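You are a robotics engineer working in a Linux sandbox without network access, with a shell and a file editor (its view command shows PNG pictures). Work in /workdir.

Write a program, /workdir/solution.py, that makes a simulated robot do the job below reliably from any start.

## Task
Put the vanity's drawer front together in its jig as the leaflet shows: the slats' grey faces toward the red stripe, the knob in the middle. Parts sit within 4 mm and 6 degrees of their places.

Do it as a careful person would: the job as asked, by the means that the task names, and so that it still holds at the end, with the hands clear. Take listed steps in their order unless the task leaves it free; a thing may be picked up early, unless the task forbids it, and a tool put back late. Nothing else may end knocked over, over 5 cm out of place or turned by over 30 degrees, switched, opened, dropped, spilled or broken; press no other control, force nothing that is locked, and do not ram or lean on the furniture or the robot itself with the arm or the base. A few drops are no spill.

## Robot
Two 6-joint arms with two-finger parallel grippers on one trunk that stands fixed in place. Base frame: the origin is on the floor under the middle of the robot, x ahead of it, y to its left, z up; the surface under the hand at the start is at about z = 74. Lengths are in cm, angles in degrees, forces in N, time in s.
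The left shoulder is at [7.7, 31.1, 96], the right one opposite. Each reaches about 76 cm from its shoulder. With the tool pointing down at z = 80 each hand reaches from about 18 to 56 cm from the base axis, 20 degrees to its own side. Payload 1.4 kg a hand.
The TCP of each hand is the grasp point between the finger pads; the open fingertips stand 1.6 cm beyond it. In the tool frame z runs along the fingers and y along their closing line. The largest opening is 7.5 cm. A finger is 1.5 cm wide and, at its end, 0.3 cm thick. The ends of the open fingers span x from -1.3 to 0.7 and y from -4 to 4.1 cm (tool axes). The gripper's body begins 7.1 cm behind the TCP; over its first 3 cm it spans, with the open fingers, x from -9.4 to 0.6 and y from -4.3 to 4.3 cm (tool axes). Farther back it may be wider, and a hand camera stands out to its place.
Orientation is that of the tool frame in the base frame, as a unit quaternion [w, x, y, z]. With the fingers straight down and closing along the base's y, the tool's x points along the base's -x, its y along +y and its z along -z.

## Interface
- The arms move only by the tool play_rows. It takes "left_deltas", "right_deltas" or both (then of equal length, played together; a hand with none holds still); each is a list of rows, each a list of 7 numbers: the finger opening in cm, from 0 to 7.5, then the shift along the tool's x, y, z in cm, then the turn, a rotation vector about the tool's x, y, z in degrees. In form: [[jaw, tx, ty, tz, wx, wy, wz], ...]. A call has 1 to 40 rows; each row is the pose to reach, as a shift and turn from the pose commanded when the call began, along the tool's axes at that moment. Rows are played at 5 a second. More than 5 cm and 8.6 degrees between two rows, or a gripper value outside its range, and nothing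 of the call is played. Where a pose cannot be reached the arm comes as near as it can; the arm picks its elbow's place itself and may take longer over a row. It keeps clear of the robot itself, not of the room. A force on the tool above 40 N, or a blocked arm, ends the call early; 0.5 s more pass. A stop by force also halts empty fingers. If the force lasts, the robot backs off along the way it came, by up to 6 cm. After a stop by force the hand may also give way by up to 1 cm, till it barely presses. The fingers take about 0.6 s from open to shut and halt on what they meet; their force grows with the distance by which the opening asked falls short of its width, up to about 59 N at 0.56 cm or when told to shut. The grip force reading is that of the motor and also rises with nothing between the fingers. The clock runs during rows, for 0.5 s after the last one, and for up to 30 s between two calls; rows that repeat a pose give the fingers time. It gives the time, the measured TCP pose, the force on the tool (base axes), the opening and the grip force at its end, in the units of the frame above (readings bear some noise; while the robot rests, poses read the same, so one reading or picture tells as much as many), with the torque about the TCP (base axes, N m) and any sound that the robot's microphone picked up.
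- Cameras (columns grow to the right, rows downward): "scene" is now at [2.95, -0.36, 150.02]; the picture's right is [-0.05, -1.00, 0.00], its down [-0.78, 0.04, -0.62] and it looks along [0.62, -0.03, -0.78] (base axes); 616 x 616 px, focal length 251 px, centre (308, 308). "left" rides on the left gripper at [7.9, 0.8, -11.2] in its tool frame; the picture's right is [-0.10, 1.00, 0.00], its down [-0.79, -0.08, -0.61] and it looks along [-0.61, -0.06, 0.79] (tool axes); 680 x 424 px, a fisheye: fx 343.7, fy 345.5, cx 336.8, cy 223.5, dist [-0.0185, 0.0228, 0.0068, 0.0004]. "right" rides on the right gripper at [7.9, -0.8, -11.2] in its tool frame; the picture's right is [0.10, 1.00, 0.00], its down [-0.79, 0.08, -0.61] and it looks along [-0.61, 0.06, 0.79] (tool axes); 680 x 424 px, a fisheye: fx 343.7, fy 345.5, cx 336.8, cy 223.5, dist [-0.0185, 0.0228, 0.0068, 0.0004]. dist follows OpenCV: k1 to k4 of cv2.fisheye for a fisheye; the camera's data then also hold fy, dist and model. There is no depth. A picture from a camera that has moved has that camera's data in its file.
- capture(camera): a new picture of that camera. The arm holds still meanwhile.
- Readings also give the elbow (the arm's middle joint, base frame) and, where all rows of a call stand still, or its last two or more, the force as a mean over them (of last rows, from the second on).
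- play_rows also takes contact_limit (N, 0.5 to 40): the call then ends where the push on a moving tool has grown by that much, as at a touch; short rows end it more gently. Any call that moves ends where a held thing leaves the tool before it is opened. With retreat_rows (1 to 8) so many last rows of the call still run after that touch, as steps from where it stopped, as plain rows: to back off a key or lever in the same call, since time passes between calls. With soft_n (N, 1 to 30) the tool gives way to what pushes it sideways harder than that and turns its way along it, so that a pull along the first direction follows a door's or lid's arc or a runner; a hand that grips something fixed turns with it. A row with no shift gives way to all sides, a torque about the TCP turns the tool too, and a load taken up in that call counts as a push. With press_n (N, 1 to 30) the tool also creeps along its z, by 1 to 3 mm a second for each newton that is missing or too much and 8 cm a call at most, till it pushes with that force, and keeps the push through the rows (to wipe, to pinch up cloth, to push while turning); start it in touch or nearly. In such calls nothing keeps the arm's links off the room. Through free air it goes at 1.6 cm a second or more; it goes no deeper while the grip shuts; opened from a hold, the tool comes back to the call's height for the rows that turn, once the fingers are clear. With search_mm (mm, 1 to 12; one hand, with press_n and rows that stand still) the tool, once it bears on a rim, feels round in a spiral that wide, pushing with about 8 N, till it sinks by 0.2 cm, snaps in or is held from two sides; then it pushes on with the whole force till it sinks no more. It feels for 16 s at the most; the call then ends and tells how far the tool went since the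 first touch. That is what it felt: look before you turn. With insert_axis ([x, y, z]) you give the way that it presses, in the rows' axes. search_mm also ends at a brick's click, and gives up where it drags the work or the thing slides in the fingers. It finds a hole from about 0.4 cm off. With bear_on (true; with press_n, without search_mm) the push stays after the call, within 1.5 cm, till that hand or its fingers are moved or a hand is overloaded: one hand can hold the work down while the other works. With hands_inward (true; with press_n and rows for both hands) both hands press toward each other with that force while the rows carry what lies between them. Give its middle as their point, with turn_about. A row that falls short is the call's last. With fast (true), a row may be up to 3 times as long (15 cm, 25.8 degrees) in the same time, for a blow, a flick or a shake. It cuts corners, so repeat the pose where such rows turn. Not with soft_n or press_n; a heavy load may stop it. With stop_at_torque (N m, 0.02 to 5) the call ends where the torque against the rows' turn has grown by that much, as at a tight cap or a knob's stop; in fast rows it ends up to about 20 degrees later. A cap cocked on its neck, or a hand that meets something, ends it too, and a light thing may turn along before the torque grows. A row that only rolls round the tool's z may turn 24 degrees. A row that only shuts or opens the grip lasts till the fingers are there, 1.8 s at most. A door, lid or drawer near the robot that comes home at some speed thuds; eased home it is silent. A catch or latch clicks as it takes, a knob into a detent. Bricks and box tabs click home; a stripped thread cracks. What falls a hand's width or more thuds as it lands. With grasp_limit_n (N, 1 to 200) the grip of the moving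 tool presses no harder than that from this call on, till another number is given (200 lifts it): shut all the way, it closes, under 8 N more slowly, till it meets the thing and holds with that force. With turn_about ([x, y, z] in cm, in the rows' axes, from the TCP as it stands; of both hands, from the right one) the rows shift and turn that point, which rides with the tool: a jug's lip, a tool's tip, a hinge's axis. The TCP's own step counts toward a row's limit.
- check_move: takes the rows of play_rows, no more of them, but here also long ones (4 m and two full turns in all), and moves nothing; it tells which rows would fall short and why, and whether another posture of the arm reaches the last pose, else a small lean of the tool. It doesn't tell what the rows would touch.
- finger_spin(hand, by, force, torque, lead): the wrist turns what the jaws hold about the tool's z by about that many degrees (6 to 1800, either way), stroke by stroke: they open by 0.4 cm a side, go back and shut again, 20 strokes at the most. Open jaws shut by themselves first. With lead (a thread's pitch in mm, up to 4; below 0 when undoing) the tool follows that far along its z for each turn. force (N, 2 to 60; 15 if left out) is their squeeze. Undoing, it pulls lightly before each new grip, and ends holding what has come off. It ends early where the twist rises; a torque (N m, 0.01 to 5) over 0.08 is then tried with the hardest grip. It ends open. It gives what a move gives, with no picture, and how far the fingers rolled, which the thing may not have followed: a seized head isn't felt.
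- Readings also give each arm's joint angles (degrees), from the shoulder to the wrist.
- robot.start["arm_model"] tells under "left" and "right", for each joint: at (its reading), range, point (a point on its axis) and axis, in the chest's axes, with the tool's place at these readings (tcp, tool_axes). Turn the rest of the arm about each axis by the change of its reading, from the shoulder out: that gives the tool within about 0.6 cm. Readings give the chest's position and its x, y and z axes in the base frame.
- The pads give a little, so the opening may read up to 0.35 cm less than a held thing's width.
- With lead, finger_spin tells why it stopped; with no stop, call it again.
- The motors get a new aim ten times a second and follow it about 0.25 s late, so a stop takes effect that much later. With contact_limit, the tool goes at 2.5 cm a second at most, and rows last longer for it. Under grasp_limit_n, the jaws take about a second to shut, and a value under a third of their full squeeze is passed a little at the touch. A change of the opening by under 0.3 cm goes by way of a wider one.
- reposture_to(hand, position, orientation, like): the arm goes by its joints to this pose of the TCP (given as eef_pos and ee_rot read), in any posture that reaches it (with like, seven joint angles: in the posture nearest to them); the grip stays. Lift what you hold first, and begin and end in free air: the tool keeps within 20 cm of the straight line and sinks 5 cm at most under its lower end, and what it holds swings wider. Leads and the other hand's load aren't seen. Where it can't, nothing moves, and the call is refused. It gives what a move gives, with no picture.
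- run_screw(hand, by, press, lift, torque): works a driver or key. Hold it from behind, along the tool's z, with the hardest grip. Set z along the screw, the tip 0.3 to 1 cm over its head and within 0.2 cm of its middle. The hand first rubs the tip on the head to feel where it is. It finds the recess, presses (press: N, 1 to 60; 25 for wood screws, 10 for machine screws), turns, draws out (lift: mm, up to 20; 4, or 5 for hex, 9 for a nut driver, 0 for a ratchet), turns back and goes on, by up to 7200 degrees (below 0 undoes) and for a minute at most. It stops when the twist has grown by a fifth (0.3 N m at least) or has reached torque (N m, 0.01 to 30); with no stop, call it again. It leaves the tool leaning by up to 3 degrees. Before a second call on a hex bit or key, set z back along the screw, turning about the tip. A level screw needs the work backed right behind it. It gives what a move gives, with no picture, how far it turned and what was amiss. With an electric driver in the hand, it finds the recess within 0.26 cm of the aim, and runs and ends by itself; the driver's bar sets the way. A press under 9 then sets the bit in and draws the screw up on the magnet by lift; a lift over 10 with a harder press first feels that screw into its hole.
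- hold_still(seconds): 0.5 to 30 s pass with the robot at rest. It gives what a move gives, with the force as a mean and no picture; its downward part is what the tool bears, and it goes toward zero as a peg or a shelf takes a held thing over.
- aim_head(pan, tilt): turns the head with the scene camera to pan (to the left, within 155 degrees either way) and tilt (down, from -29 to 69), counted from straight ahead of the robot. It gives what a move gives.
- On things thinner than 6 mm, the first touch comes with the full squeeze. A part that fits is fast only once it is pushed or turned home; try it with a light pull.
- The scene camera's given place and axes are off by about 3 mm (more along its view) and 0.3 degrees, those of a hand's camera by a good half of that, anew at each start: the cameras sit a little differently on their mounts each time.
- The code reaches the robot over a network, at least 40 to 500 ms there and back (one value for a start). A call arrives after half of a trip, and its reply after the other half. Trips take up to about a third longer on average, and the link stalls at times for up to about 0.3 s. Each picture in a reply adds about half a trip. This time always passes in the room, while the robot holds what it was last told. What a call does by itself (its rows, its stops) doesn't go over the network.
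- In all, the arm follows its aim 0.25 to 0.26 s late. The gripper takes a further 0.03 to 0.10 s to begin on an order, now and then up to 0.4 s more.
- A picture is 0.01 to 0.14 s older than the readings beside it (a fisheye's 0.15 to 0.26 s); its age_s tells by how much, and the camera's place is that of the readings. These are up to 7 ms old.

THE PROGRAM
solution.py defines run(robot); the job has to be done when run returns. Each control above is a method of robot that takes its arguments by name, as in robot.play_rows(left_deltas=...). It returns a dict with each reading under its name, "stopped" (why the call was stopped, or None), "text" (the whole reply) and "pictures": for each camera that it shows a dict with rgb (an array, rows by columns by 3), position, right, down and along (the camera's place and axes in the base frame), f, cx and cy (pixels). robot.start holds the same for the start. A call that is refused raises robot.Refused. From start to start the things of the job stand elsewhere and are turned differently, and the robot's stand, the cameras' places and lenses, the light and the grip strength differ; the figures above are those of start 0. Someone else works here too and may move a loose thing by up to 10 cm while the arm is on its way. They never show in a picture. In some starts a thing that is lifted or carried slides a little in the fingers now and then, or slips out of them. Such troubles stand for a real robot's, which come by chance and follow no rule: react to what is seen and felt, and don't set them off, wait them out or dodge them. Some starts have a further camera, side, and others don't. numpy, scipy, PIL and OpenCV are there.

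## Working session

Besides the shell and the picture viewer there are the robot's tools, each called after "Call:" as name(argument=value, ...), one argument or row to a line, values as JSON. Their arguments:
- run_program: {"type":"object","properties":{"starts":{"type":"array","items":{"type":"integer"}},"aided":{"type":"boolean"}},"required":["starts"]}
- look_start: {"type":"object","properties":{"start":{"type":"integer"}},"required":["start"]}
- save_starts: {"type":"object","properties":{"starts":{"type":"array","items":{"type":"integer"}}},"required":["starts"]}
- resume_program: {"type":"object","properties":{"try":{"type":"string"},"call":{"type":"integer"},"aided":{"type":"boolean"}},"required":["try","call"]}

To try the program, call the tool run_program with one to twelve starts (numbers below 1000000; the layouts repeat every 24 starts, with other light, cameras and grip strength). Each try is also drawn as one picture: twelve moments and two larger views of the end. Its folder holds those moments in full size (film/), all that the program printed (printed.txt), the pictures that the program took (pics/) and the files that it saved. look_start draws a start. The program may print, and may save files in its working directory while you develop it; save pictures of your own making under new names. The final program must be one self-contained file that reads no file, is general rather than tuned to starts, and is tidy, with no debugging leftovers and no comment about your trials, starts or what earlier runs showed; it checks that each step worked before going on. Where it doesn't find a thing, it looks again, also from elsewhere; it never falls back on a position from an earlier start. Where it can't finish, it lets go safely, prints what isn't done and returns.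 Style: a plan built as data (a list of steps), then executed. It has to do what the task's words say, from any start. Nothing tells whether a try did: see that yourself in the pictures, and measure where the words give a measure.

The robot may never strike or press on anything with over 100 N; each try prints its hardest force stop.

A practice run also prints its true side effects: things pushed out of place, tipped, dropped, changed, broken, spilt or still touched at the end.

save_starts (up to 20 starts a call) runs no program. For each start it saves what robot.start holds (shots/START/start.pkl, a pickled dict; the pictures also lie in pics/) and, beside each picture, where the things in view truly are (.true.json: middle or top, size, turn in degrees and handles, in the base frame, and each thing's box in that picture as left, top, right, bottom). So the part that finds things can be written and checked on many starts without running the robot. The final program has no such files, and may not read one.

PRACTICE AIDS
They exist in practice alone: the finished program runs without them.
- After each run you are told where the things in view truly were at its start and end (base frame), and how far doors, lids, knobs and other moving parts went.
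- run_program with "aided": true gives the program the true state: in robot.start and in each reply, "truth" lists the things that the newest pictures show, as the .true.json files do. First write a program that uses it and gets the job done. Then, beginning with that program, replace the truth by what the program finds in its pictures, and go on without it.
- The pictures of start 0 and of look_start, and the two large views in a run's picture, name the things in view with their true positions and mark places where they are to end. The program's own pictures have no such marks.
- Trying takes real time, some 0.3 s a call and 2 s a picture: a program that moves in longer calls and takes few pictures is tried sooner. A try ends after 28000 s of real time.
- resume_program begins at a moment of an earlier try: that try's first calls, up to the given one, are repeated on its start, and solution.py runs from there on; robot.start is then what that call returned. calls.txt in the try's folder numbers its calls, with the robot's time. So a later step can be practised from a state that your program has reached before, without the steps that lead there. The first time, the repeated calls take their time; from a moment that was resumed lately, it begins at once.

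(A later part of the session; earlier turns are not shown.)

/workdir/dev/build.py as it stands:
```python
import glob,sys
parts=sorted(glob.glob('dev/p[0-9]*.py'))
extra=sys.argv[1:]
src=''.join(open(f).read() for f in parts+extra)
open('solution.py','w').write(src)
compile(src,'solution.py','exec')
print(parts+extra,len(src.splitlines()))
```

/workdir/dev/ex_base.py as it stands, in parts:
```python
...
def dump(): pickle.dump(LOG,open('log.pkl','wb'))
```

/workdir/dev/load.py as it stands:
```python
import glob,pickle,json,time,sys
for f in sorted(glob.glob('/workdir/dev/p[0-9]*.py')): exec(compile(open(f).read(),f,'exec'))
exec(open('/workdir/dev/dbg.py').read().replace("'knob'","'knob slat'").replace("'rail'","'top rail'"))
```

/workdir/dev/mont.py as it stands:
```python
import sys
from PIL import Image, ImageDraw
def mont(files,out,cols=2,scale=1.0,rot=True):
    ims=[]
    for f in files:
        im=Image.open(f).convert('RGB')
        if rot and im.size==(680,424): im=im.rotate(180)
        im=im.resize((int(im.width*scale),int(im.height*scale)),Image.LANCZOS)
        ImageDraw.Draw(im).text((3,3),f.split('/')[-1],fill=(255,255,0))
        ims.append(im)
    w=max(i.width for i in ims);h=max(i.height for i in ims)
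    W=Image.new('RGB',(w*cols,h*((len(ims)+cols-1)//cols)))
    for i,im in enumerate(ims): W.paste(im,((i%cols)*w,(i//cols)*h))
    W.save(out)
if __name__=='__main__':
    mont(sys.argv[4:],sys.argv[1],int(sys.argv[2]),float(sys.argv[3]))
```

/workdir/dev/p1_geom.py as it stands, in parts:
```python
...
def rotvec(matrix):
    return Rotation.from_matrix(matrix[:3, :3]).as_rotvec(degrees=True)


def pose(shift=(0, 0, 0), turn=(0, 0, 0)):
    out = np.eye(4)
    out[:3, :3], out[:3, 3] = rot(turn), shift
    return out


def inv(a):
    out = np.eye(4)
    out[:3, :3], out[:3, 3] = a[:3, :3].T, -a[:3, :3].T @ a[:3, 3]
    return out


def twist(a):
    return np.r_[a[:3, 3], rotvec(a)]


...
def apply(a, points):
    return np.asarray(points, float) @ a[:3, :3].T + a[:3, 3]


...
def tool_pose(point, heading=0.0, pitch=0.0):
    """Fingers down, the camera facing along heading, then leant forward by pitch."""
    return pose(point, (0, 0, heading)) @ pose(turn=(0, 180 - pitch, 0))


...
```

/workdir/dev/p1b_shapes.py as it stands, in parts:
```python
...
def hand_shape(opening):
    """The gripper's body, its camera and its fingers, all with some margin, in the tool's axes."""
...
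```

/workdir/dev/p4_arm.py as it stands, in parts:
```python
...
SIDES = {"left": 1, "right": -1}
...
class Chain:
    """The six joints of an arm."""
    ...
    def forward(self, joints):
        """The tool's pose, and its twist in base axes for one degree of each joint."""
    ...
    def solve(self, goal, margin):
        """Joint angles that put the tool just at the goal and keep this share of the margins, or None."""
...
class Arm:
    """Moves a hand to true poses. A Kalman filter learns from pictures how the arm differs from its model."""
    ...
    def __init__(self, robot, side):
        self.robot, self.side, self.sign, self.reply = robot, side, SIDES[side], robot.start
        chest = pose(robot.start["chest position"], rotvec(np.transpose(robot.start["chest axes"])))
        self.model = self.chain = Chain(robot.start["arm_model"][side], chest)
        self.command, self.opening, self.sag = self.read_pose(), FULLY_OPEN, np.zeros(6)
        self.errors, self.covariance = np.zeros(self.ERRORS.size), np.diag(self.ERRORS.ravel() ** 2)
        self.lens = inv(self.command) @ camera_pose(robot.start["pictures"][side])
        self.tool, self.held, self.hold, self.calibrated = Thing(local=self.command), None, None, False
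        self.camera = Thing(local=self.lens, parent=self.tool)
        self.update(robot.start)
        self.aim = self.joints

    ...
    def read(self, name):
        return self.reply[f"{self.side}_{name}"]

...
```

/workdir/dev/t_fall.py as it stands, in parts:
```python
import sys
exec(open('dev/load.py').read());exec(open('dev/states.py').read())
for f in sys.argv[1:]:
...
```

```bash
cd /workdir; awk '/fit#34/{f=1} f' runs/016_start106/log.txt | grep -v 'back_off\|^      tool' | cut -c1-200 | head -50;  python3 dev/mont.py v/a.jpg 2 0.8 runs/016_start100/fit_022a.jpg runs/016_start100/fit_023a.jpg runs/016_start106/fit_034a.jpg runs/016_start106/fit_035a.jpg; grep -B3 -A3 'fell short' runs/016_start100/log.txt | cut -c1-400
```

```text
  fit#34 r24 jig:0.97 knob slat:0.91
      knob slat [-0.04  0.02  0.01  0.1  -0.03  0.99]  at [41.61 24.33 75.5  58.18 87.29 90.58]
 left go<take n18 t230.2 at [37.58 22.03 77.9 ] err [ 0.02 -0.15 -0.04] F[0.5, -0.8, -0.3] w3.05 
   truth knsla [42.1, 23.2, 75.5] y26 t90
  fit#35 r9 jig:0.91 knob slat:0.91
      knob slat [ 0.05  0.02 -0.01 -0.48  0.55 -0.22]  at [41.57 24.37 75.52 57.35 87.27 91.13]
 left ease<take n9 t233.5 at [37.73 22.33 77.06] err [-0.09 -0.03  0.05] F[-1.3, 0.4, -0.2] w3.05 
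 left grip<take n3 t235.2 at [37.88 22.34 77.11] err [ 0.06 -0.01  0.1 ] F[-0.2, 0.1, 0.3] w0.69 
 left ease<lift n11 t238.3 at [37.76 22.35 80.  ] err [-0.11  0.01 -0.1 ] F[0.2, -0.9, 0.3] w0.68 held [-6.56 29.6   4.41 57.46 87.17 91.08] 
== hand_over [('knob slat', 'left', 0.0)] 345s
 left go<rise n48 t252.1 at [38.2   2.66 97.59] err [-0.05  0.04 -0.19] F[0.6, 0.8, -0.7] w0.68 held [ -9.96   3.75  21.92  73.35 -79.69  32.86] 
   truth knsla [37.7, -0.6, 94.7] y252 t74
  fit#36 best [2 2 2 2 3 2] knob slat:0.53
      knob slat [ 0.04  0.07  0.05  0.17 -0.2   0.  ]  in jig [-10.03   3.72  21.96  73.58 -79.84  32.88]
 right go<hand_over n29 t260.0 at [36.65 -9.94 99.99] err [ 0.01  0.03 -0.15] F[-0.6, -1.0, -0.5] w5.4 
   hold right [   0.1     0.      4.35   -0.   -110.     -0.  ] 3.2 2.2 rough tool z [-0.05  0.65 -0.76]
== take [] 375s
   truth knsla [37.7, -0.6, 94.7] y252 t74
  fit#37 r24 jig:0.94 knob slat:0.27
      knob slat [-0.   -0.08 -0.17  0.36  0.4  -0.05]  in jig [ -9.89   3.84  21.98  73.71 -79.43  33.35]
!! TROUBLE in take the knob slat is no longer where it was seen
 right grip<hand_over n3 t262.2 at [ 36.67  -9.95 100.09] err [ 0.03  0.02 -0.05] F[-0.7, -0.2, -1.3] w7.52 
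 right go<hand_over n6 t264.3 at [ 36.88 -13.83 104.57] err [-0.04  0.05 -0.12] F[0.1, 0.9, -0.4] w7.52 
!! TROUBLE in hand_over the knob slat is no longer where it was seen
== hand_over [('knob slat', 'left', 0.0)] 382s
 right go<rise n16 t269.8 at [ 29.2  -41.82  99.09] err [0.2  0.18 0.09] F[0.5, -0.8, 0.2] w7.52 
 left go<rise n13 t275.9 at [38.28  2.76 97.58] err [-0.06  0.11 -0.15] F[-0.9, 0.5, 0.7] w0.68 held [ -9.97   3.8   22.    72.92 -79.72  33.18] 
   truth knsla [37.7, -0.6, 94.7] y252 t74
  fit#38 best [2 2 2 2 3 2] knob slat:0.53
      knob slat [-0.    0.    0.    0.01  0.   -0.  ]  in jig [ -9.97   3.8   22.    72.92 -79.71  33.19]
 right go<hand_over n29 t284.0 at [ 36.61  -9.75 100.33] err [-0.06  0.08  0.06] F[-0.3, -0.1, 0.1] w5.38 
   hold right [   0.1     0.      4.35   -0.   -110.     -0.  ] 3.2 2.2 rough tool z [-0.04  0.64 -0.76]
== take [] 412s
   truth knsla [37.8, -0.6, 94.7] y252 t74
  fit#39 r24 jig:0.97 knob slat:0.33
      knob slat [-0.02 -0.01 -0.09  0.39  1.72 -0.54]  in jig [ -9.93   3.88  22.    72.8  -77.85  34.07]
!! TROUBLE in take the knob slat is no longer where it was seen
 right grip<hand_over n3 t286.4 at [ 36.63  -9.79 100.31] err [-0.04  0.04  0.04] F[-0.4, -0.1, -0.3] w7.51 
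 right go<hand_over n6 t288.4 at [ 36.81 -13.77 104.89] err [-0.12 -0.08  0.03] F[-0.3, -0.5, 0.1] w7.51 
!! TROUBLE in hand_over the knob slat is no longer where it was seen
== hand_over [('knob slat', 'left', 0.0)] 419s
 right go<rise n16 t293.9 at [ 29.   -41.93  99.09] err [0.   0.07 0.09] F[0.9, 0.0, 0.4] w7.51 
 left go<rise n13 t302.1 at [38.33  2.64 97.62] err [-0.01 -0.01 -0.1 ] F[-0.5, -0.2, -0.6] w0.68 held [ -9.92   3.68  22.04  72.93 -79.88  33.22] 
   truth knsla [37.8, -0.7, 94.8] y252 t74
  fit#40 best [2 2 2 2 1 2] knob slat:0.53
      knob slat [ 0.    0.    0.    0.01 -0.01  0.  ]  in jig [ -9.92   3.68  22.04  72.95 -79.89  33.23]
 right go<hand_over n29 t309.9 at [ 36.73  -9.97 100.25] err [ 0.02 -0.01 -0.05] F[0.8, 0.5, 0.0] w5.4 
   hold right [   0.1     0.      4.35   -0.   -110.     -0.  ] 3.2 2.2 rough tool z [-0.04  0.64 -0.76]
== take [] 448s
   truth knsla [37.8, -0.7, 94.8] y252 t74
      knob slat [-1.02  0.11  0.55 -1.05 -4.51 -0.81]  at [ 57.46  10.25  84.65  49.18   5.9  -38.81]
  fit#41 best [-13 -13 -25 -25] knob slat:0.24
      knob slat [-0.05 -0.    0.07  0.24 -0.37  0.67]  at [ 57.41  10.23  84.71  49.29   5.2  -38.36]
 left go<rise n26 t235.2 at [18.21 35.81 93.03] err [ 7.5  -3.05  0.04] F[0.4, 0.7, 1.0] w7.5 the left arm was stopped: it fell short
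   TEXT ["left hand out of reach, approached as far as the arm can: row 11 (row 11: the arm would meet the robot's body; short by 1.2 cm and 2.0 degrees)", "left joints allow a turn about the tool's z of: [100.0, -100.0]"]
!! TROUBLE in find_fallen the left arm was stopped: it fell short
== back_off [] 425s
== back_off [] 425s
== find_fallen [] 425s
```

View /workdir/v/a.jpg

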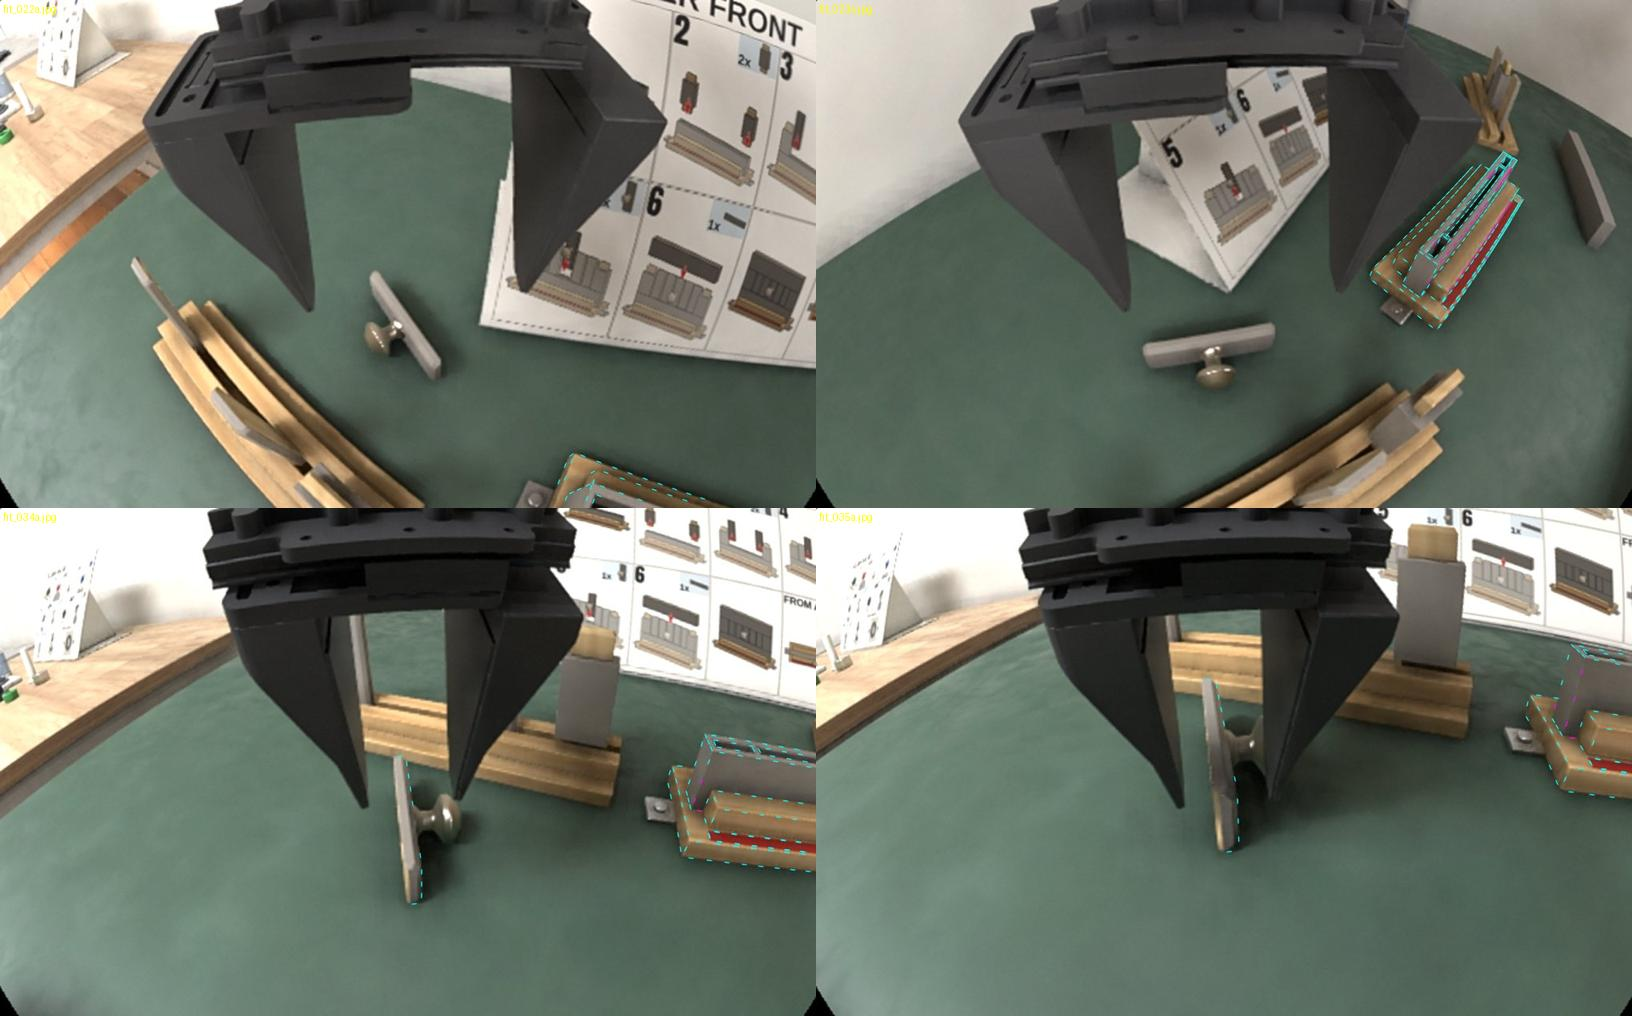

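```bash
cd /workdir; for s in 103 104; do echo "#### $s"; cat runs/016_start$s/printed.txt; awk '/RECOVERED/{f=1} f' runs/016_start$s/log.txt | grep -v 'back_off\|^      tool\|likely\|truth' | cut -c1-250 | sed -n 14,48p; done; python3 dev/mont.py v/a.jpg 2 0.8 runs/016_start106/fit_036a.jpg runs/016_start106/fit_037a.jpg
```

```text
#### 103
('knob slat', 'left', 0.0) Trying again: dropped
Trying again: the right arm does not reach [28.  3. 92.]
Trying again: the right arm was stopped: it fell short
Trying again: the right arm does not reach [29.  3. 92.]
recovered Stopped: dropped. Not done: knob slat
#### 104
('top rail', 'right', 0.0) Trying again: dropped
recovered Trying again: dropped
Trying again: the held top rail could not be measured
Trying again: the held top rail could not be measured
Stopped: the held top rail could not be measured. Not done: top rail
      top rail [ -0.02   0.    -0.    -0.77  -0.01 179.95]  at [  23.59  -11.54   75.   -113.13   38.86   98.8 ]
== pick_up [('top rail', 'right', 0.0)] 340s
 right go<rise n13 t230.0 at [ 29.32 -42.04  99.21] err [ 0.34 -0.04  0.23] F[-0.6, 1.0, -0.6] w7.48 
 left go<rise n41 t239.9 at [29.75 -1.96 82.65] err [ 0.    0.02 -0.09] F[-0.3, -0.1, -0.7] w6.71 
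   hold left [ -1.2   -8.95   0.   -77.6   54.34 -54.34] 4.5 2.2 rough tool z [-0.11 -0.35 -0.93]
== take [] 381s
  fit#33 r24 jig:0.99 top rail:0.85
      top rail [-0.05 -0.    0.04  0.13 -3.78 -0.19]  at [  23.55  -11.5    75.04 -109.26   37.45  101.86]
 left go<take n18 t244.9 at [29.07 -4.24 76.95] err [-0.01 -0.06  0.01] F[-0.2, 0.3, -0.1] w6.71 
  fit#34 r9 jig:0.98 top rail:0.87
      top rail [-0.03  0.09  0.07 -0.08 -2.75  0.33]  at [  23.43  -11.53   75.07 -106.52   36.76  104.39]
 left ease<take n11 t248.4 at [28.85 -4.66 75.99] err [-0.05 -0.09 -0.  ] F[-1.6, 2.2, 0.7] w6.71 
 left grip<take n3 t249.9 at [28.89 -4.65 76.01] err [-0.01 -0.08  0.03] F[-0.8, 0.2, 0.3] w4.47 
 left ease<lift n11 t252.8 at [28.88 -4.22 78.62] err [-0.01  0.44 -0.39] F[-0.8, 0.3, -1.8] w4.47 held [ -24.1    -5.97    3.54 -105.89   35.4   104.62] 
== hand_over [('top rail', 'right', 0.0)] 395s
 left go<rise n50 t266.6 at [ 25.93   2.37 101.52] err [-0.21  0.2  -0.43] F[-0.1, -0.5, -0.8] w4.44 held [-15.21   9.69  21.94   5.91  69.82 -76.85] 
  fit#35 best [-56 -37 -34 -44 -34 -38] top rail:0.18
      top rail [-0.02  1.2  -1.6   0.62 -0.03 -0.06]  in jig [-15.25  11.16  20.58   6.3   69.39 -77.28]
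!! TROUBLE in hand_over the held top rail could not be measured
== hand_over [('top rail', 'right', 0.0)] 421s
 left go<rise n14 t279.8 at [ 26.11   2.2  101.81] err [-0.03  0.04 -0.15] F[-0.1, 0.8, -1.4] w4.44 held [-14.98   9.4   22.23   5.69  68.88 -77.58] 
  fit#36 best [-56 -40 -32 -40 -32 -40] top rail:0.24
      top rail [-0.02  1.2  -1.93  0.18 -0.02 -0.05]  in jig [-15.2   11.07  20.7    5.78  68.75 -77.74]
!! TROUBLE in hand_over the held top rail could not be measured
== hand_over [('top rail', 'right', 0.0)] 446s
 left go<rise n14 t291.8 at [ 26.07   2.3  101.76] err [-0.07  0.13 -0.2 ] F[-0.6, 0.3, -0.8] w4.44 held [-14.99   9.45  22.21   5.86  68.58 -77.81] 
  fit#37 best [-53 -38 -31 -37 -31 -40] top rail:0.32
      top rail [-0.08 -0.34 -1.59 -8.52 -0.08 -0.29]  in jig [-16.17  10.47  21.73  -0.42  74.12 -72.69]
!! TROUBLE in hand_over the held top rail could not be measured
!! TROUBLE in do the held top rail could not be measured
== put_back [] 465s
 left go<rise n49 t308.0 at [29.15 -5.43 79.4 ] err [ 0.27 -0.78  0.39] F[0.4, -0.8, 0.1] w4.44 held [ -23.83   -7.23    4.72 -108.06   38.89  104.49] 
 left ease<put_back n23 t313.4 at [29.09 -5.14 76.05] err [ 0.21 -0.48  0.53] F[-0.5, 1.8, 1.7] w4.44 held [ -23.92   -6.9     1.22 -107.08   37.81  104.42] 
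 left grip<put_back n3 t315.0 at [29.12 -5.08 76.02] err [ 0.24 -0.42  0.5 ] F[0.5, 0.4, 0.8] w5.92 
 left go<rise n26 t327.0 at [29.03 42.17 99.15] err [0.03 0.17 0.15] F[-2.6, 0.2, -2.4] w5.92 
```

View /workdir/v/a.jpg

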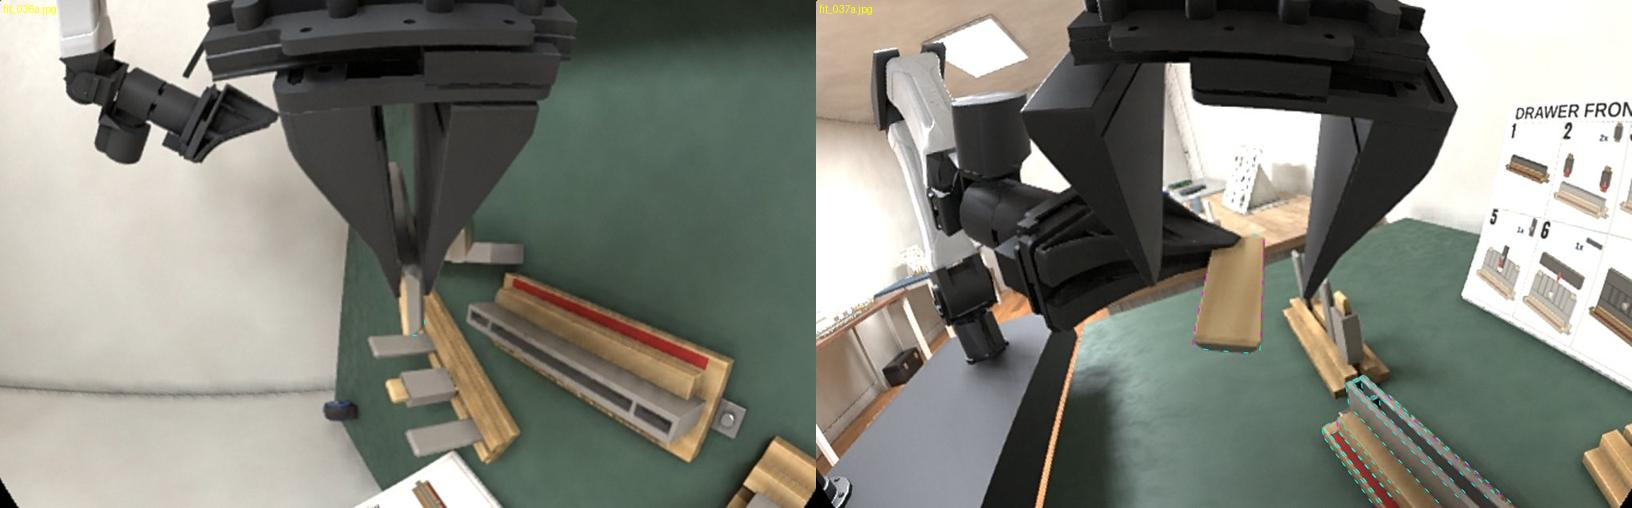

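```bash
cd /workdir; awk '/== pick_up/{f=1} f' runs/016_start103/log.txt | grep -v 'back_off\|^      tool\|likely\|truth' | cut -c1-330 | head -52; grep truth runs/016_start104/log.txt | tail -5; python3 dev/mont.py v/a.jpg 2 0.8 runs/016_start104/fit_034a.jpg runs/016_start104/fit_035a.jpg
```

```text
== pick_up [('knob slat', 'left', 0.0)] 195s
 left go<rise n14 t125.2 at [28.77 41.9  98.93] err [-0.2  -0.08 -0.05] F[-0.4, -0.5, -0.6] w7.48 
!! TROUBLE in pick_up the right arm does not reach [28.  3. 92.]
== find_fallen [] 207s
 left go<rise n27 t134.5 at [25.7  -4.08 93.03] err [-0.   -0.    0.03] F[0.0, 1.4, -0.7] w7.48 
  fit#26 r9 jig:0.98
 left go<rise n26 t140.9 at [25.7   2.68 93.  ] err [-0.   -0.13  0.  ] F[0.3, -0.8, 0.2] w7.48 
  fit#27 r9 jig:0.97
  fit#28 best [54 48 55 54 49 48] knob slat:0.97
      knob slat [   0.21    0.05   -0.17 -178.27    9.76   -3.96]  at [ 31.01  -0.44  74.45  34.48  85.77 -31.37]
  fit#29 best [55 55 39 39] knob slat:0.96
      knob slat [   0.01   -0.      0.   -179.92    2.04   -0.04]  at [  31.01   -0.44   74.44 -101.85   38.78  103.1 ]
== pick_up [('knob slat', 'left', 0.0)] 253s
 left go<rise n14 t161.2 at [28.61 41.9  98.9 ] err [-0.38 -0.08 -0.1 ] F[0.1, -0.9, 1.0] w7.48 
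 right go<rise n43 t167.9 at [27.81  2.51 88.36] err [-0.06  0.19  5.88] F[-0.5, -0.7, -0.1] w5.18 the right arm was stopped: it fell short
   TEXT ["right hand out of reach, approached as far as the arm can: row 30 (row 30: the arm would meet the robot's body; short by 2.6 cm and 1.0 degrees)", "right joints allow a turn about the tool's z of: [180.0, -60.0]"]
!! TROUBLE in pick_up the right arm was stopped: it fell short
== find_fallen [] 267s
 right go<rise n29 t177.2 at [ 29.29 -42.25  98.94] err [ 0.29 -0.25 -0.06] F[0.1, 0.0, -0.3] w5.18 
 left go<rise n27 t186.3 at [25.92 -3.95 93.07] err [0.04 0.15 0.07] F[-0.2, 0.6, -0.4] w7.48 
  fit#30 r9 jig:0.98
 left go<rise n26 t192.7 at [25.86  2.74 92.98] err [-0.   -0.05 -0.01] F[0.1, -0.5, -0.9] w7.48 
  fit#31 r9 jig:0.98
  fit#32 best [53 53 51 39 48 47] knob slat:0.95
      knob slat [ 0.02  0.02 -0.11  0.53 -1.98  0.11]  at [  31.03   -0.41   74.53 -100.75   44.29  108.12]
  fit#33 best [53 53 31 31] knob slat:0.95
      knob slat [ -0.    -0.     0.   179.98   0.27   0.04]  at [ 31.03  -0.41  74.53  28.99  89.5  -36.74]
== pick_up [('knob slat', 'left', 0.0)] 315s
 left go<rise n14 t210.8 at [28.94 41.78 98.83] err [-0.04 -0.24 -0.17] F[0.4, -0.9, 0.2] w7.48 
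!! TROUBLE in pick_up the right arm does not reach [29.  3. 92.]
== find_fallen [] 325s
 left go<rise n27 t220.3 at [25.36 -4.16 92.95] err [-0.03  0.02 -0.05] F[0.6, 0.6, -0.4] w7.48 
  fit#34 r9 jig:0.98
 left go<rise n26 t226.7 at [25.48  2.69 92.92] err [ 0.08  0.   -0.07] F[-0.2, -0.9, -0.9] w7.48 
  fit#35 r9 jig:0.98
  fit#36 best [53 44 54 42 43 37] knob slat:0.96
      knob slat [-0.04  0.17  0.04  3.06 -1.41 -0.96]  at [  31.02   -0.46   74.5  -100.83   38.26  104.08]
  fit#37 best [53 53 31 31] knob slat:0.96
      knob slat [ -0.01  -0.     0.   179.99   1.03   0.1 ]  at [ 31.01  -0.45  74.52  33.36  87.6  -32.57]
== pick_up [('knob slat', 'left', 0.0)] 390s
 left go<rise n14 t244.2 at [29.08 42.07 99.06] err [0.1  0.08 0.09] F[-0.8, 0.2, 0.3] w7.48 
 right go<rise n29 t250.6 at [34.44 -3.52 82.03] err [ 0.2  -0.22 -0.52] F[-0.3, 0.1, 0.5] w5.18 
   hold right [ -2.45   0.     0.     0.   125.     0.  ] 3.0 2.2 proper tool z [-0.45  0.4  -0.8 ]
== take [] 403s
  fit#38 r24 jig:0.97 knob slat:0.94
      knob slat [ 0.03  0.06 -0.04  0.23 -0.34 -0.23]  at [ 31.02  -0.38  74.49  33.25  87.32 -33.  ]
 right go<take n18 t255.3 at [31.05 -0.65 76.86] err [-0.04 -0.22 -0.09] F[-0.5, -0.2, 0.2] w5.18 
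  fit#39 r9 jig:0.93 knob slat:0.94
      knob slat [ 0.01  0.02 -0.    0.07 -0.54 -0.79]  at [ 31.03  -0.36  74.48  32.53  87.07 -33.77]
 right go<take n13 t258.8 at [31.11 -0.46 76.92] err [-0.   -0.1  -0.01] F[0.4, 0.2, 0.2] w5.18 
 right grip<take n3 t260.2 at [31.1  -0.45 76.92] err [-0.01 -0.08 -0.01] F[-0.4, 0.6, 0.0] w2.78 
 right ease<lift n10 t262.8 at [31.1  -0.67 79.61] err [-0.   -0.22 -0.31] F[0.8, 1.0, -0.4] w2.78 held [-16.69   5.01   3.17  32.18  87.05 -34.22] 
   truth grrai [23.9, -11.4, 75.0] y142 t90
   truth grrai [23.9, -11.4, 75.0] y142 t90
   truth grrai [31.3, 2.3, 93.8] y-88 t116
   truth grrai [31.5, 2.0, 94.1] y-90 t117
   truth grrai [31.5, 2.1, 94.1] y270 t117
```

View /workdir/v/a.jpg

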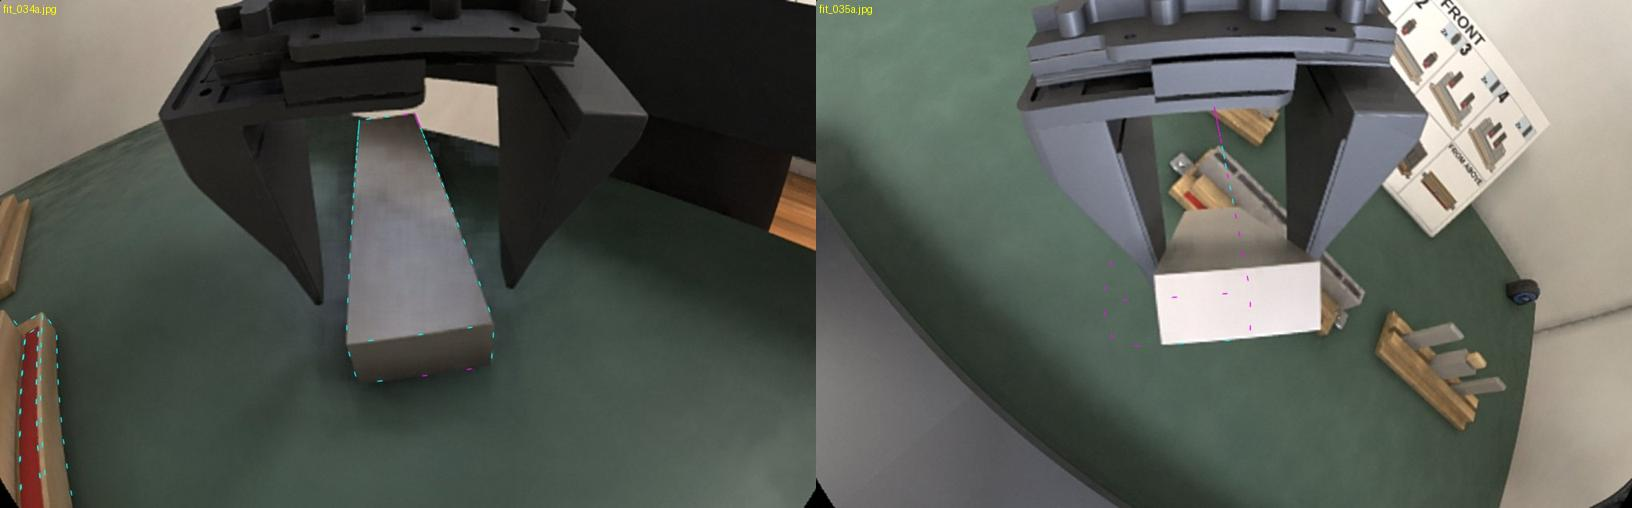

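```bash
cd /workdir; cat > dev/x_body.py <<'E'


def run(robot):
    import pickle,re
    rng=np.random.default_rng(1); out=[]
    for side in SIDES:
        arm=Arm(robot,side); n=0
        while n<200:
            p=rng.uniform((12,-20,77),(40,50,108))*(1,arm.sign,1)
            goal=pose(p,(0,0,rng.uniform(-180,180)))@pose(turn=(0,rng.uniform(0,65),0))@tool_pose((0,0,0),rng.uniform(-180,180))
            j=arm.model.solve(goal,0.8)
            if j is None: continue
            w=apply(goal,(0,0,-20))
            if w[0]>28: continue
            n+=1
            path=np.linspace(arm.joints,j,25)[1:]
            rows=[[7.5,*map(float,twist(inv(arm.command)@arm.model.forward(q)[0]))] for q in path]
            try: text=robot.check_move(**{side+'_deltas':rows})['text']
            except robot.Refused as r: text='REFUSED '+str(r)
            out.append((side,path,text))
    pickle.dump(dict(out=out,start={k:v for k,v in robot.start.items() if k!='pictures'}),open('body.pkl','wb'))
    print(out[0][2][:300])
E
python3 dev/build.py dev/x_body.py
```

```text
['dev/p1_geom.py', 'dev/p1b_shapes.py', 'dev/p2_view.py', 'dev/p3_find.py', 'dev/p4_arm.py', 'dev/p5_holds.py', 'dev/p6_bench.py', 'dev/p7_job.py', 'dev/x_body.py'] 1587
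```

Call:
run_program(
  starts=[0],
  aided=true,
)

```text
start 0: the program ran to its end; ended at 43 s after 400 calls; force stops 0; side effects: none; picture: runs/017_start0/film.png
truly, at the start (base frame, cm): drawer stile middle [44.3, 17.0, 80.1], turned -107.0 degrees; plain slat middle [46.2, 23.2, 80.1], turned -107.0 degrees; plain slat middle [49.9, 35.3, 80.1], turned -107.0 degrees; knob slat middle [46.6, 29.9, 80.0], turned -107.0 degrees; plain slat middle [56.4, -17.4, 80.1], turned -103.0 degrees; plain slat middle [53.3, -31.1, 80.1], turned -103.0 degrees; drawer stile middle [54.9, -24.2, 80.1], turned -103.0 degrees; grooved rail middle [34.4, -25.2, 76.2], turned -91.0 degrees; slotted strip middle [47.1, 26.0, 75.3], turned -107.0 degrees; slotted strip middle [54.4, -26.2, 75.3], turned -103.0 degrees
truly, at the end (base frame, cm): drawer stile middle [44.3, 17.0, 80.1], turned -107.0 degrees; plain slat middle [46.2, 23.2, 80.1], turned -107.0 degrees; plain slat middle [49.9, 35.3, 80.1], turned -107.0 degrees; knob slat middle [46.6, 29.9, 80.0], turned -107.0 degrees; plain slat middle [56.4, -17.4, 80.1], turned -103.0 degrees; plain slat middle [53.3, -31.1, 80.1], turned -103.0 degrees; drawer stile middle [54.9, -24.2, 80.1], turned -103.0 degrees; grooved rail middle [34.4, -25.2, 76.2], turned -91.0 degrees; slotted strip middle [47.1, 26.0, 75.3], turned -107.0 degrees; slotted strip middle [54.4, -26.2, 75.3], turned -103.0 degrees
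every row is in reach
```

```bash
cd /workdir; python3 dev/build.py >/dev/null; cat > dev/t_body.py <<'E'
exec(open('dev/load.py').read())
import re,collections
d=pickle.load(open('runs/017_start0/body.pkl','rb'));st=d['start']
chest=pose(st["chest position"], rotvec(np.transpose(st["chest axes"])))
ch={s:Chain(st['arm_model'][s],chest) for s in SIDES}
c=ch['left'];print(apply(inv(c.home),c.points))
print(collections.Counter(re.sub(r'[\d.]+','N',t)[:150] for _,_,t in d['out']).most_common(8))
good,bad=[],[]
for side,path,t in d['out']:
    def pts(q):
        T=ch[side].forward(q)[0];m=(1,SIDES[side],1)
        return np.r_[T[:3,3]*m,apply(T,(0,0,-18.6))*m,T[:3,2]*m,T[:3,0]*m,q]
    if 'every row' in t: good+=[pts(q) for q in path[-6:]]
    elif 'body' in t:
        r=int(re.search(r'rows? (\d+)',t).group(1)); bad.append(pts(path[r-1])); good+=[pts(q) for q in path[max(r-5,0):r-2]]
good,bad=np.array(good),np.array(bad);print(len(good),len(bad))
np.set_printoptions(precision=1,suppress=True,linewidth=200)
print(bad[np.argsort(bad[:,4])][::2])
im=np.full((800,1000,3),255,np.uint8)
for a,col in((good,(0,160,0)),(bad,(0,0,255))):
    for p in a: cv2.circle(im,(int(700-p[4]*12),int(700-p[3]*16)),3,col,-1)
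for x in range(0,41,5): cv2.line(im,(0,700-x*16),(1000,700-x*16),(200,200,200));cv2.putText(im,str(x),(0,700-x*16),0,.5,(0,0,0))
for y in range(-20,56,10): cv2.line(im,(700-y*12,0),(700-y*12,800),(200,200,200));cv2.putText(im,str(y),(700-y*12,790),0,.5,(0,0,0))
cv2.imwrite('v/a.png',im)
E
python3 dev/t_body.py
```

```text
[[ 19.52 -16.78   5.92]
 [ 17.93 -15.6    1.83]
 [ 16.56 -14.03 -24.49]
 [ -4.32   0.12 -24.03]
 [ -7.66   2.22 -16.63]
 [ -4.39   0.01 -13.1 ]]
[('every row is in reach', 288), ("left hand would fall short: row N, N (row N: the arm would meet the robot's body; short by N cm and N degrees; no clear posture reaches the last pose ", 14), ("right hand would fall short: row N (row N: the arm would meet the robot's body; short by N cm and N degrees; no clear posture reaches the last pose fr", 11), ("left hand would fall short: row N, N, N, N (row N: the arm would meet the robot's body; short by N cm and N degrees; no clear posture reaches the last", 10), ("right hand would fall short: row N, N, N (row N: the arm would meet the robot's body; short by N cm and N degrees; no clear posture reaches the last p", 10), ("left hand would fall short: row N, N, N (row N: the arm would meet the robot's body; short by N cm and N degrees; no clear posture reaches the last po", 9), ("right hand would fall short: row N, N (row N: the arm would meet the robot's body; short by N cm and N degrees; no clear posture reaches the last pose", 9), ("right hand would fall short: row N, N, N, N, N, N (row N: the arm would meet the robot's body; short by N cm and N degrees; no clear posture reaches t", 8)]
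2058 110
[[  16.3  -19.4   87.9    9.7  -14.9  104.7    0.4   -0.2   -0.9    0.6    0.8    0.    87.9   49.2   61.9   53.1  110.3  -40.9]
 [  28.1  -14.6   79.8   13.6  -11.9   91.1    0.8   -0.1   -0.6    0.4    0.8    0.4   81.1   55.6   87.2   13.7  138.5  -58. ]
 [  16.9   -9.3   84.    16.9   -9.3  102.6    0.    -0.    -1.     1.    -0.1    0.    80.5   33.    94.3   52.6   90.1 -103.7]
 [  25.8  -17.7   79.    21.2   -8.1   94.2    0.2   -0.5   -0.8   -0.9    0.2   -0.4   64.    43.1   96.5    5.5   89.7   43.4]
 [  18.4    3.    83.5   21.1   -4.4  100.3   -0.1    0.4   -0.9   -0.9   -0.5   -0.1   59.4   35.7   96.1   72.8   94.5   90.1]
 [  16.4   -6.5   83.5   24.8   -3.9   99.9   -0.4   -0.1   -0.9    0.9    0.1   -0.5   67.9   29.4  101.2   51.8   62.  -107.2]
 [  19.6   -4.4   82.2   22.2   -3.1  100.6   -0.1   -0.1   -1.    -0.3    1.    -0.    65.3   38.2   90.5   51.2   81.    -7.4]
 [  19.3   -7.5   83.1   21.3   -2.7  101.    -0.1   -0.3   -1.     0.6    0.8   -0.3   71.1   28.7  102.6   36.4   79.4  -54.4]
 [  22.5   -3.9   80.4   26.8   -1.8   98.3   -0.2   -0.1   -1.     0.6    0.7   -0.2   63.5   35.8   97.7   46.8   75.   -69.2]
 [  23.4    0.6   84.7   16.6   -0.9  101.9    0.4    0.1   -0.9    0.2    1.     0.2   73.3   28.1  105.4   44.8  112.   -29.1]
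 [  21.8    8.3   82.8    9.     0.2   93.6    0.7    0.4   -0.6   -0.7    0.5   -0.5   76.3   32.4  113.3   58.5  140.4   68.9]
 [  27.8    2.5   87.3   12.3    0.9   97.4    0.8    0.1   -0.5   -0.5   -0.4   -0.8   69.9    9.5  131.6   17.8  144.6   83.2]
 [  19.1    3.4   82.3   19.5    2.   100.8   -0.     0.1   -1.    -0.7    0.7    0.1   61.9   27.8  108.1   48.5   91.1   17.3]
 [  15.5    7.7   96.1   -0.1    3.7  105.6    0.8    0.2   -0.5    0.1    0.8    0.6   99.6   22.3  110.4   81.7  142.     0.9]
 [  26.4    1.6   80.8   12.3    4.8   92.4    0.8   -0.2   -0.6    0.2    1.     0.    77.4   27.8  135.6  -11.5  134.8  -39.9]
 [  30.2   -3.    79.9   21.5    5.7   93.9    0.5   -0.5   -0.8   -0.9   -0.4   -0.3   49.    23.   138.1  -22.4   92.6   70.4]
 [  27.5   13.8   82.5   17.3    7.4   96.6    0.6    0.3   -0.8   -0.8    0.2   -0.5   54.7   14.1  131.2   31.7  130.6   50.3]
 [  27.2   13.5   78.8   24.6    8.7   96.6    0.1    0.3   -1.     0.8    0.5    0.3   56.4   23.2  130.8   34.2  105.   -91. ]
 [  16.     9.2  100.     0.8    9.5  110.7    0.8   -0.    -0.6    0.4    0.7    0.5  102.7    1.3  121.4   73.5  143.5  -22.1]
 [  18.8    3.7   85.7   17.9   10.5  103.     0.    -0.4   -0.9   -0.6    0.8   -0.3   58.4    3.2  131.1   26.1   81.4    5. ]
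 [  25.6   20.9   77.6   16.6   12.8   91.8    0.5    0.4   -0.8    0.4    0.6    0.6   63.2   30.4  145.7   16.4  128.6  -59.8]
 [  19.8   25.7   86.2   22.6   14.7  100.9   -0.2    0.6   -0.8   -0.4    0.7    0.6   43.7   20.4  128.4   64.5  108.8  -13.9]
 [  20.4   10.    82.8   29.    15.    98.5   -0.5   -0.3   -0.8    0.1    0.9   -0.3   42.    19.3  121.8   49.8   59.2  -60. ]
 [  15.1   23.6   92.7    9.5   15.4  108.4    0.3    0.4   -0.8    0.7    0.5    0.5   86.4  -12.   140.8   77.7  109.1  -49.8]
 [  19.2   10.2   86.7   18.8   16.8  104.     0.    -0.4   -0.9   -0.7    0.7   -0.3   47.3   -7.2  138.5   32.3   77.     0.4]
 [  23.1   26.8   79.5   20.2   17.2   95.1    0.2    0.5   -0.8   -0.1    0.9    0.5   46.1   21.9  143.5   32.   118.4  -34.8]
 [  21.6   19.5   82.2   23.9   18.4  100.6   -0.1    0.1   -1.     0.1    1.     0.    43.     6.8  137.6   43.2   87.8  -54.7]
 [  18.9    5.7   78.    26.4   19.4   88.1   -0.4   -0.7   -0.5   -0.2   -0.5    0.8   25.5   41.9  142.9    0.3   33.    85.7]
 [  19.9   28.2   85.    24.6   20.3  101.2   -0.3    0.4   -0.9   -0.1    0.9    0.5   34.1   13.4  135.    59.   102.3  -40.7]
 [  15.5   28.5   88.    18.8   20.7  104.6   -0.2    0.4   -0.9   -0.1    0.9    0.4   44.3   -3.2  142.8   65.6  100.2  -37.3]
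 [  19.8   27.3   84.5   25.2   21.8  101.4   -0.3    0.3   -0.9   -0.6   -0.8   -0.1   10.8    4.9  136.6   59.2  103.7   68.7]
 [  19.7   23.1   92.7   11.5   22.6  109.4    0.4    0.    -0.9   -0.9    0.    -0.4   35.9  -40.5  143.3   56.2  106.3   31.5]
 [  23.1   23.9   80.5   22.8   23.6   99.1    0.     0.    -1.     0.4    0.9    0.    34.5   -2.7  151.8   30.6   91.1  -76.6]
 [  15.9   34.2   94.3   19.5   24.9  110.    -0.2    0.5   -0.8   -1.     0.1    0.3   14.8  -11.9  133.8   78.7  115.9    9.3]
 [  21.1   40.7   76.2   18.7   25.9   87.2    0.1    0.8   -0.6   -0.8    0.4    0.4   15.2   38.   156.3   -6.6  143.2  -20.9]
 [  25.7   44.6   85.    23.5   28.4   93.8    0.1    0.9   -0.5   -0.7   -0.3   -0.7   -3.8    0.4  154.     5.6  149.6   29.5]
 [  17.1   33.4   90.3   19.2   28.9  108.3   -0.1    0.2   -1.    -0.2   -1.    -0.2  -14.5  -27.2  141.8   68.2  105.2   65. ]
 [  15.7   29.7   94.9   13.5   29.6  113.4    0.1    0.    -1.    -0.6   -0.8   -0.1  -16.9  -40.3  137.3   76.5   88.4   36.4]
 [  21.1   29.5   89.9   20.1   30.4  108.4    0.1   -0.    -1.    -1.    -0.1   -0.1   -1.7  -17.6  137.7   56.9   87.2    2.4]
 [  21.7   28.5   83.4   22.8   30.9  101.8   -0.1   -0.1   -1.     0.4    0.9   -0.1   12.6  -16.9  152.7   45.9   81.9  -98.7]
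 [  18.2   33.3   86.3   22.5   32.9  104.4   -0.2    0.    -1.    -0.8   -0.6    0.2  -15.9   -3.2  139.1   56.6   94.8   21.7]
 [  16.4   27.2   97.2   12.6   34.3  113.9    0.2   -0.4   -0.9   -0.6   -0.8    0.2  -35.4  -34.1  135.9   81.9   64.6   17. ]
 [  14.4   37.6   95.5   14.4   36.7  114.    -0.     0.1   -1.    -0.4    0.9    0.   -15.1  -39.2  136.6   81.9   92.8  -82.9]
 [  16.4   49.    79.2   18.2   37.9   94.1   -0.1    0.6   -0.8   -0.9   -0.4   -0.2  -34.2    5.5  158.4   -1.5  123.3  -11. ]
 [  13.3   38.    94.4   10.8   39.8  112.7    0.1   -0.1   -1.     0.4   -0.9    0.1  -76.4  -28.9  136.2   76.3   81.2   37.6]
 [  19.    37.4   83.1   21.3   40.   101.4   -0.1   -0.1   -1.    -0.8   -0.5    0.2  -32.5    5.1  139.1   46.    87.1   -1.1]
 [  17.    42.4   81.3   15.6   41.5   99.9    0.1    0.1   -1.    -0.7   -0.7   -0.1  -49.2   -4.5  149.6   29.9   88.6   -2.8]
 [  16.5   39.9   87.6   16.6   42.4  106.    -0.    -0.1   -1.    -0.3   -1.     0.1  -54.1   -7.7  138.1   55.9   85.8   19.3]
 [  17.3   48.3   79.8   28.6   42.9   93.5   -0.6    0.3   -0.7   -0.5    0.6    0.6  -24.8   35.4  128.7   46.2  121.2  -58.7]
 [  24.8   30.9   83.5   16.2   43.5   94.1    0.5   -0.7   -0.6   -0.2   -0.7    0.7  -52.2   24.1  147.7   31.8   38.7   29.4]
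 [  18.8   39.4   88.5   13.8   44.3  105.8    0.3   -0.3   -0.9   -0.6   -0.8    0.   -57.1   -8.   137.5   54.9   68.4   -6.5]
 [  19.6   39.9   83.    19.3   45.2  100.8    0.    -0.3   -1.    -0.8    0.6   -0.2  -35.4   -0.8  142.    47.9   76.1  -77.1]
 [  15.3   46.    83.8   19.6   47.   101.9   -0.2   -0.1   -1.    -0.9   -0.4    0.2  -47.9   11.   131.4   49.    97.8  -21.5]
 [  13.5   36.1   90.9   11.5   50.1  103.     0.1   -0.8   -0.6    0.9   -0.2    0.3  -85.2    9.2  136.7   82.8   80.4   72.4]
 [  12.5   48.6   77.4   23.5   51.    92.1   -0.6   -0.1   -0.8   -0.8   -0.1    0.6  -47.1   42.2  119.7   50.4  110.4  -31.3]]
```

View /workdir/v/a.png

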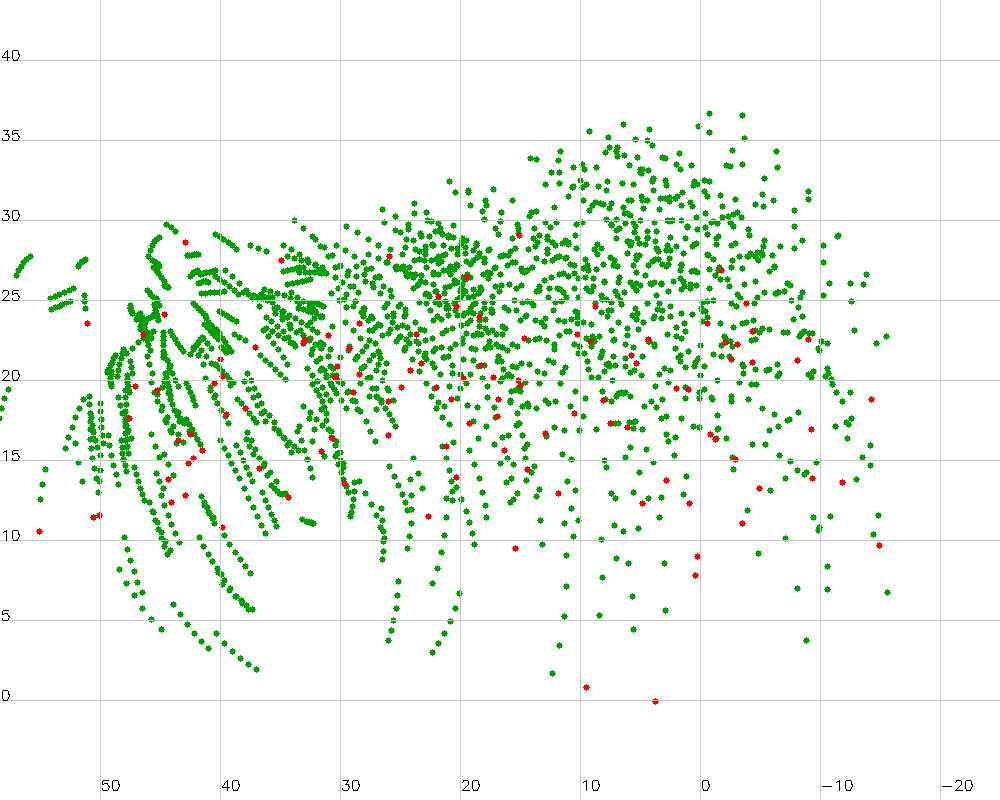

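```bash
cd /workdir; cat > dev/t_body.py <<'E'
exec(open('dev/load.py').read())
import re,collections
d=pickle.load(open('runs/017_start0/body.pkl','rb'));st=d['start']
chest=pose(st["chest position"], rotvec(np.transpose(st["chest axes"])))
ch={s:Chain(st['arm_model'][s],chest) for s in SIDES}
good,bad=[],[]
P=hand_shape(7.5).points
for side,path,t in d['out']:
    def pts(q): return apply(ch[side].forward(q)[0],P)*(1,SIDES[side],1)
    if 'every row' in t: good+=[pts(q) for q in path[-6:]]
    elif 'body' in t:
        r=int(re.search(r'rows? (\d+)',t).group(1)); bad.append(pts(path[r-1])); good+=[pts(q) for q in path[max(r-5,0):r-2]]
good,bad=np.array(good),np.array(bad)
for Z in (88,92,96,100,104,130):
    f=lambda a:np.where(a[...,2]<Z,a[...,0],99).min(1)
    print(Z,'bad',np.percentile(f(bad),[0,10,50,90,97,100]).round(1),'good',np.percentile(f(good),[0,1,5,20]).round(1))
im=np.full((700,1600,3),255,np.uint8)
for p in good.reshape(-1,3): cv2.circle(im,(int(700-p[1]*10),int(600-p[0]*12)),1,(0,160,0),-1) if p[2]<96 else None;cv2.circle(im,(int(1100+p[0]*12),int(650-(p[2]-70)*12)),1,(0,160,0),-1)
cv2.imwrite('v/a.png',im)
f=lambda a:np.where(a[...,2]<100,a[...,0],99).min(1)
print(np.c_[f(bad),bad.mean(1)][np.argsort(-f(bad))[:14]])
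E
python3 dev/t_body.py
```

```text
88 bad [ 3.6  9.5 14.6 99.  99.  99. ] good [ 5.3 10.  13.9 19.5]
92 bad [ 3.1  6.3 12.4 16.  99.  99. ] good [-1.2  7.3 11.2 16.2]
96 bad [ 1.5  5.6 10.7 15.4 17.  19.7] good [-1.6  3.5  8.7 13.8]
100 bad [-4.6  4.6  9.7 14.1 15.2 16. ] good [-4.7  1.7  6.5 11.8]
104 bad [-5.5  3.6  9.5 14.1 15.2 16. ] good [-4.7  0.1  4.9 10.5]
130 bad [-5.5  3.6  9.5 14.1 15.2 16. ] good [-4.7 -1.6  2.7  8.5]
[[15.98 22.74 10.75 87.38]
 [15.81 22.42 29.99 85.68]
 [15.42 21.32 25.45 89.2 ]
 [15.4  22.16 18.56 87.26]
 [14.7  25.51 40.29 87.87]
 [14.55 22.39 23.58 83.51]
 [14.48 20.33 -0.55 91.7 ]
 [14.39 21.11  9.85 80.25]
 [14.32 20.81 22.16 89.86]
 [14.3  22.78 23.19 85.61]
 [14.15 20.49 -4.63 87.34]
 [14.07 20.87 18.77 88.95]
 [14.06 21.64 26.3  89.22]
 [13.98 23.25 -3.76 85.5 ]]
```

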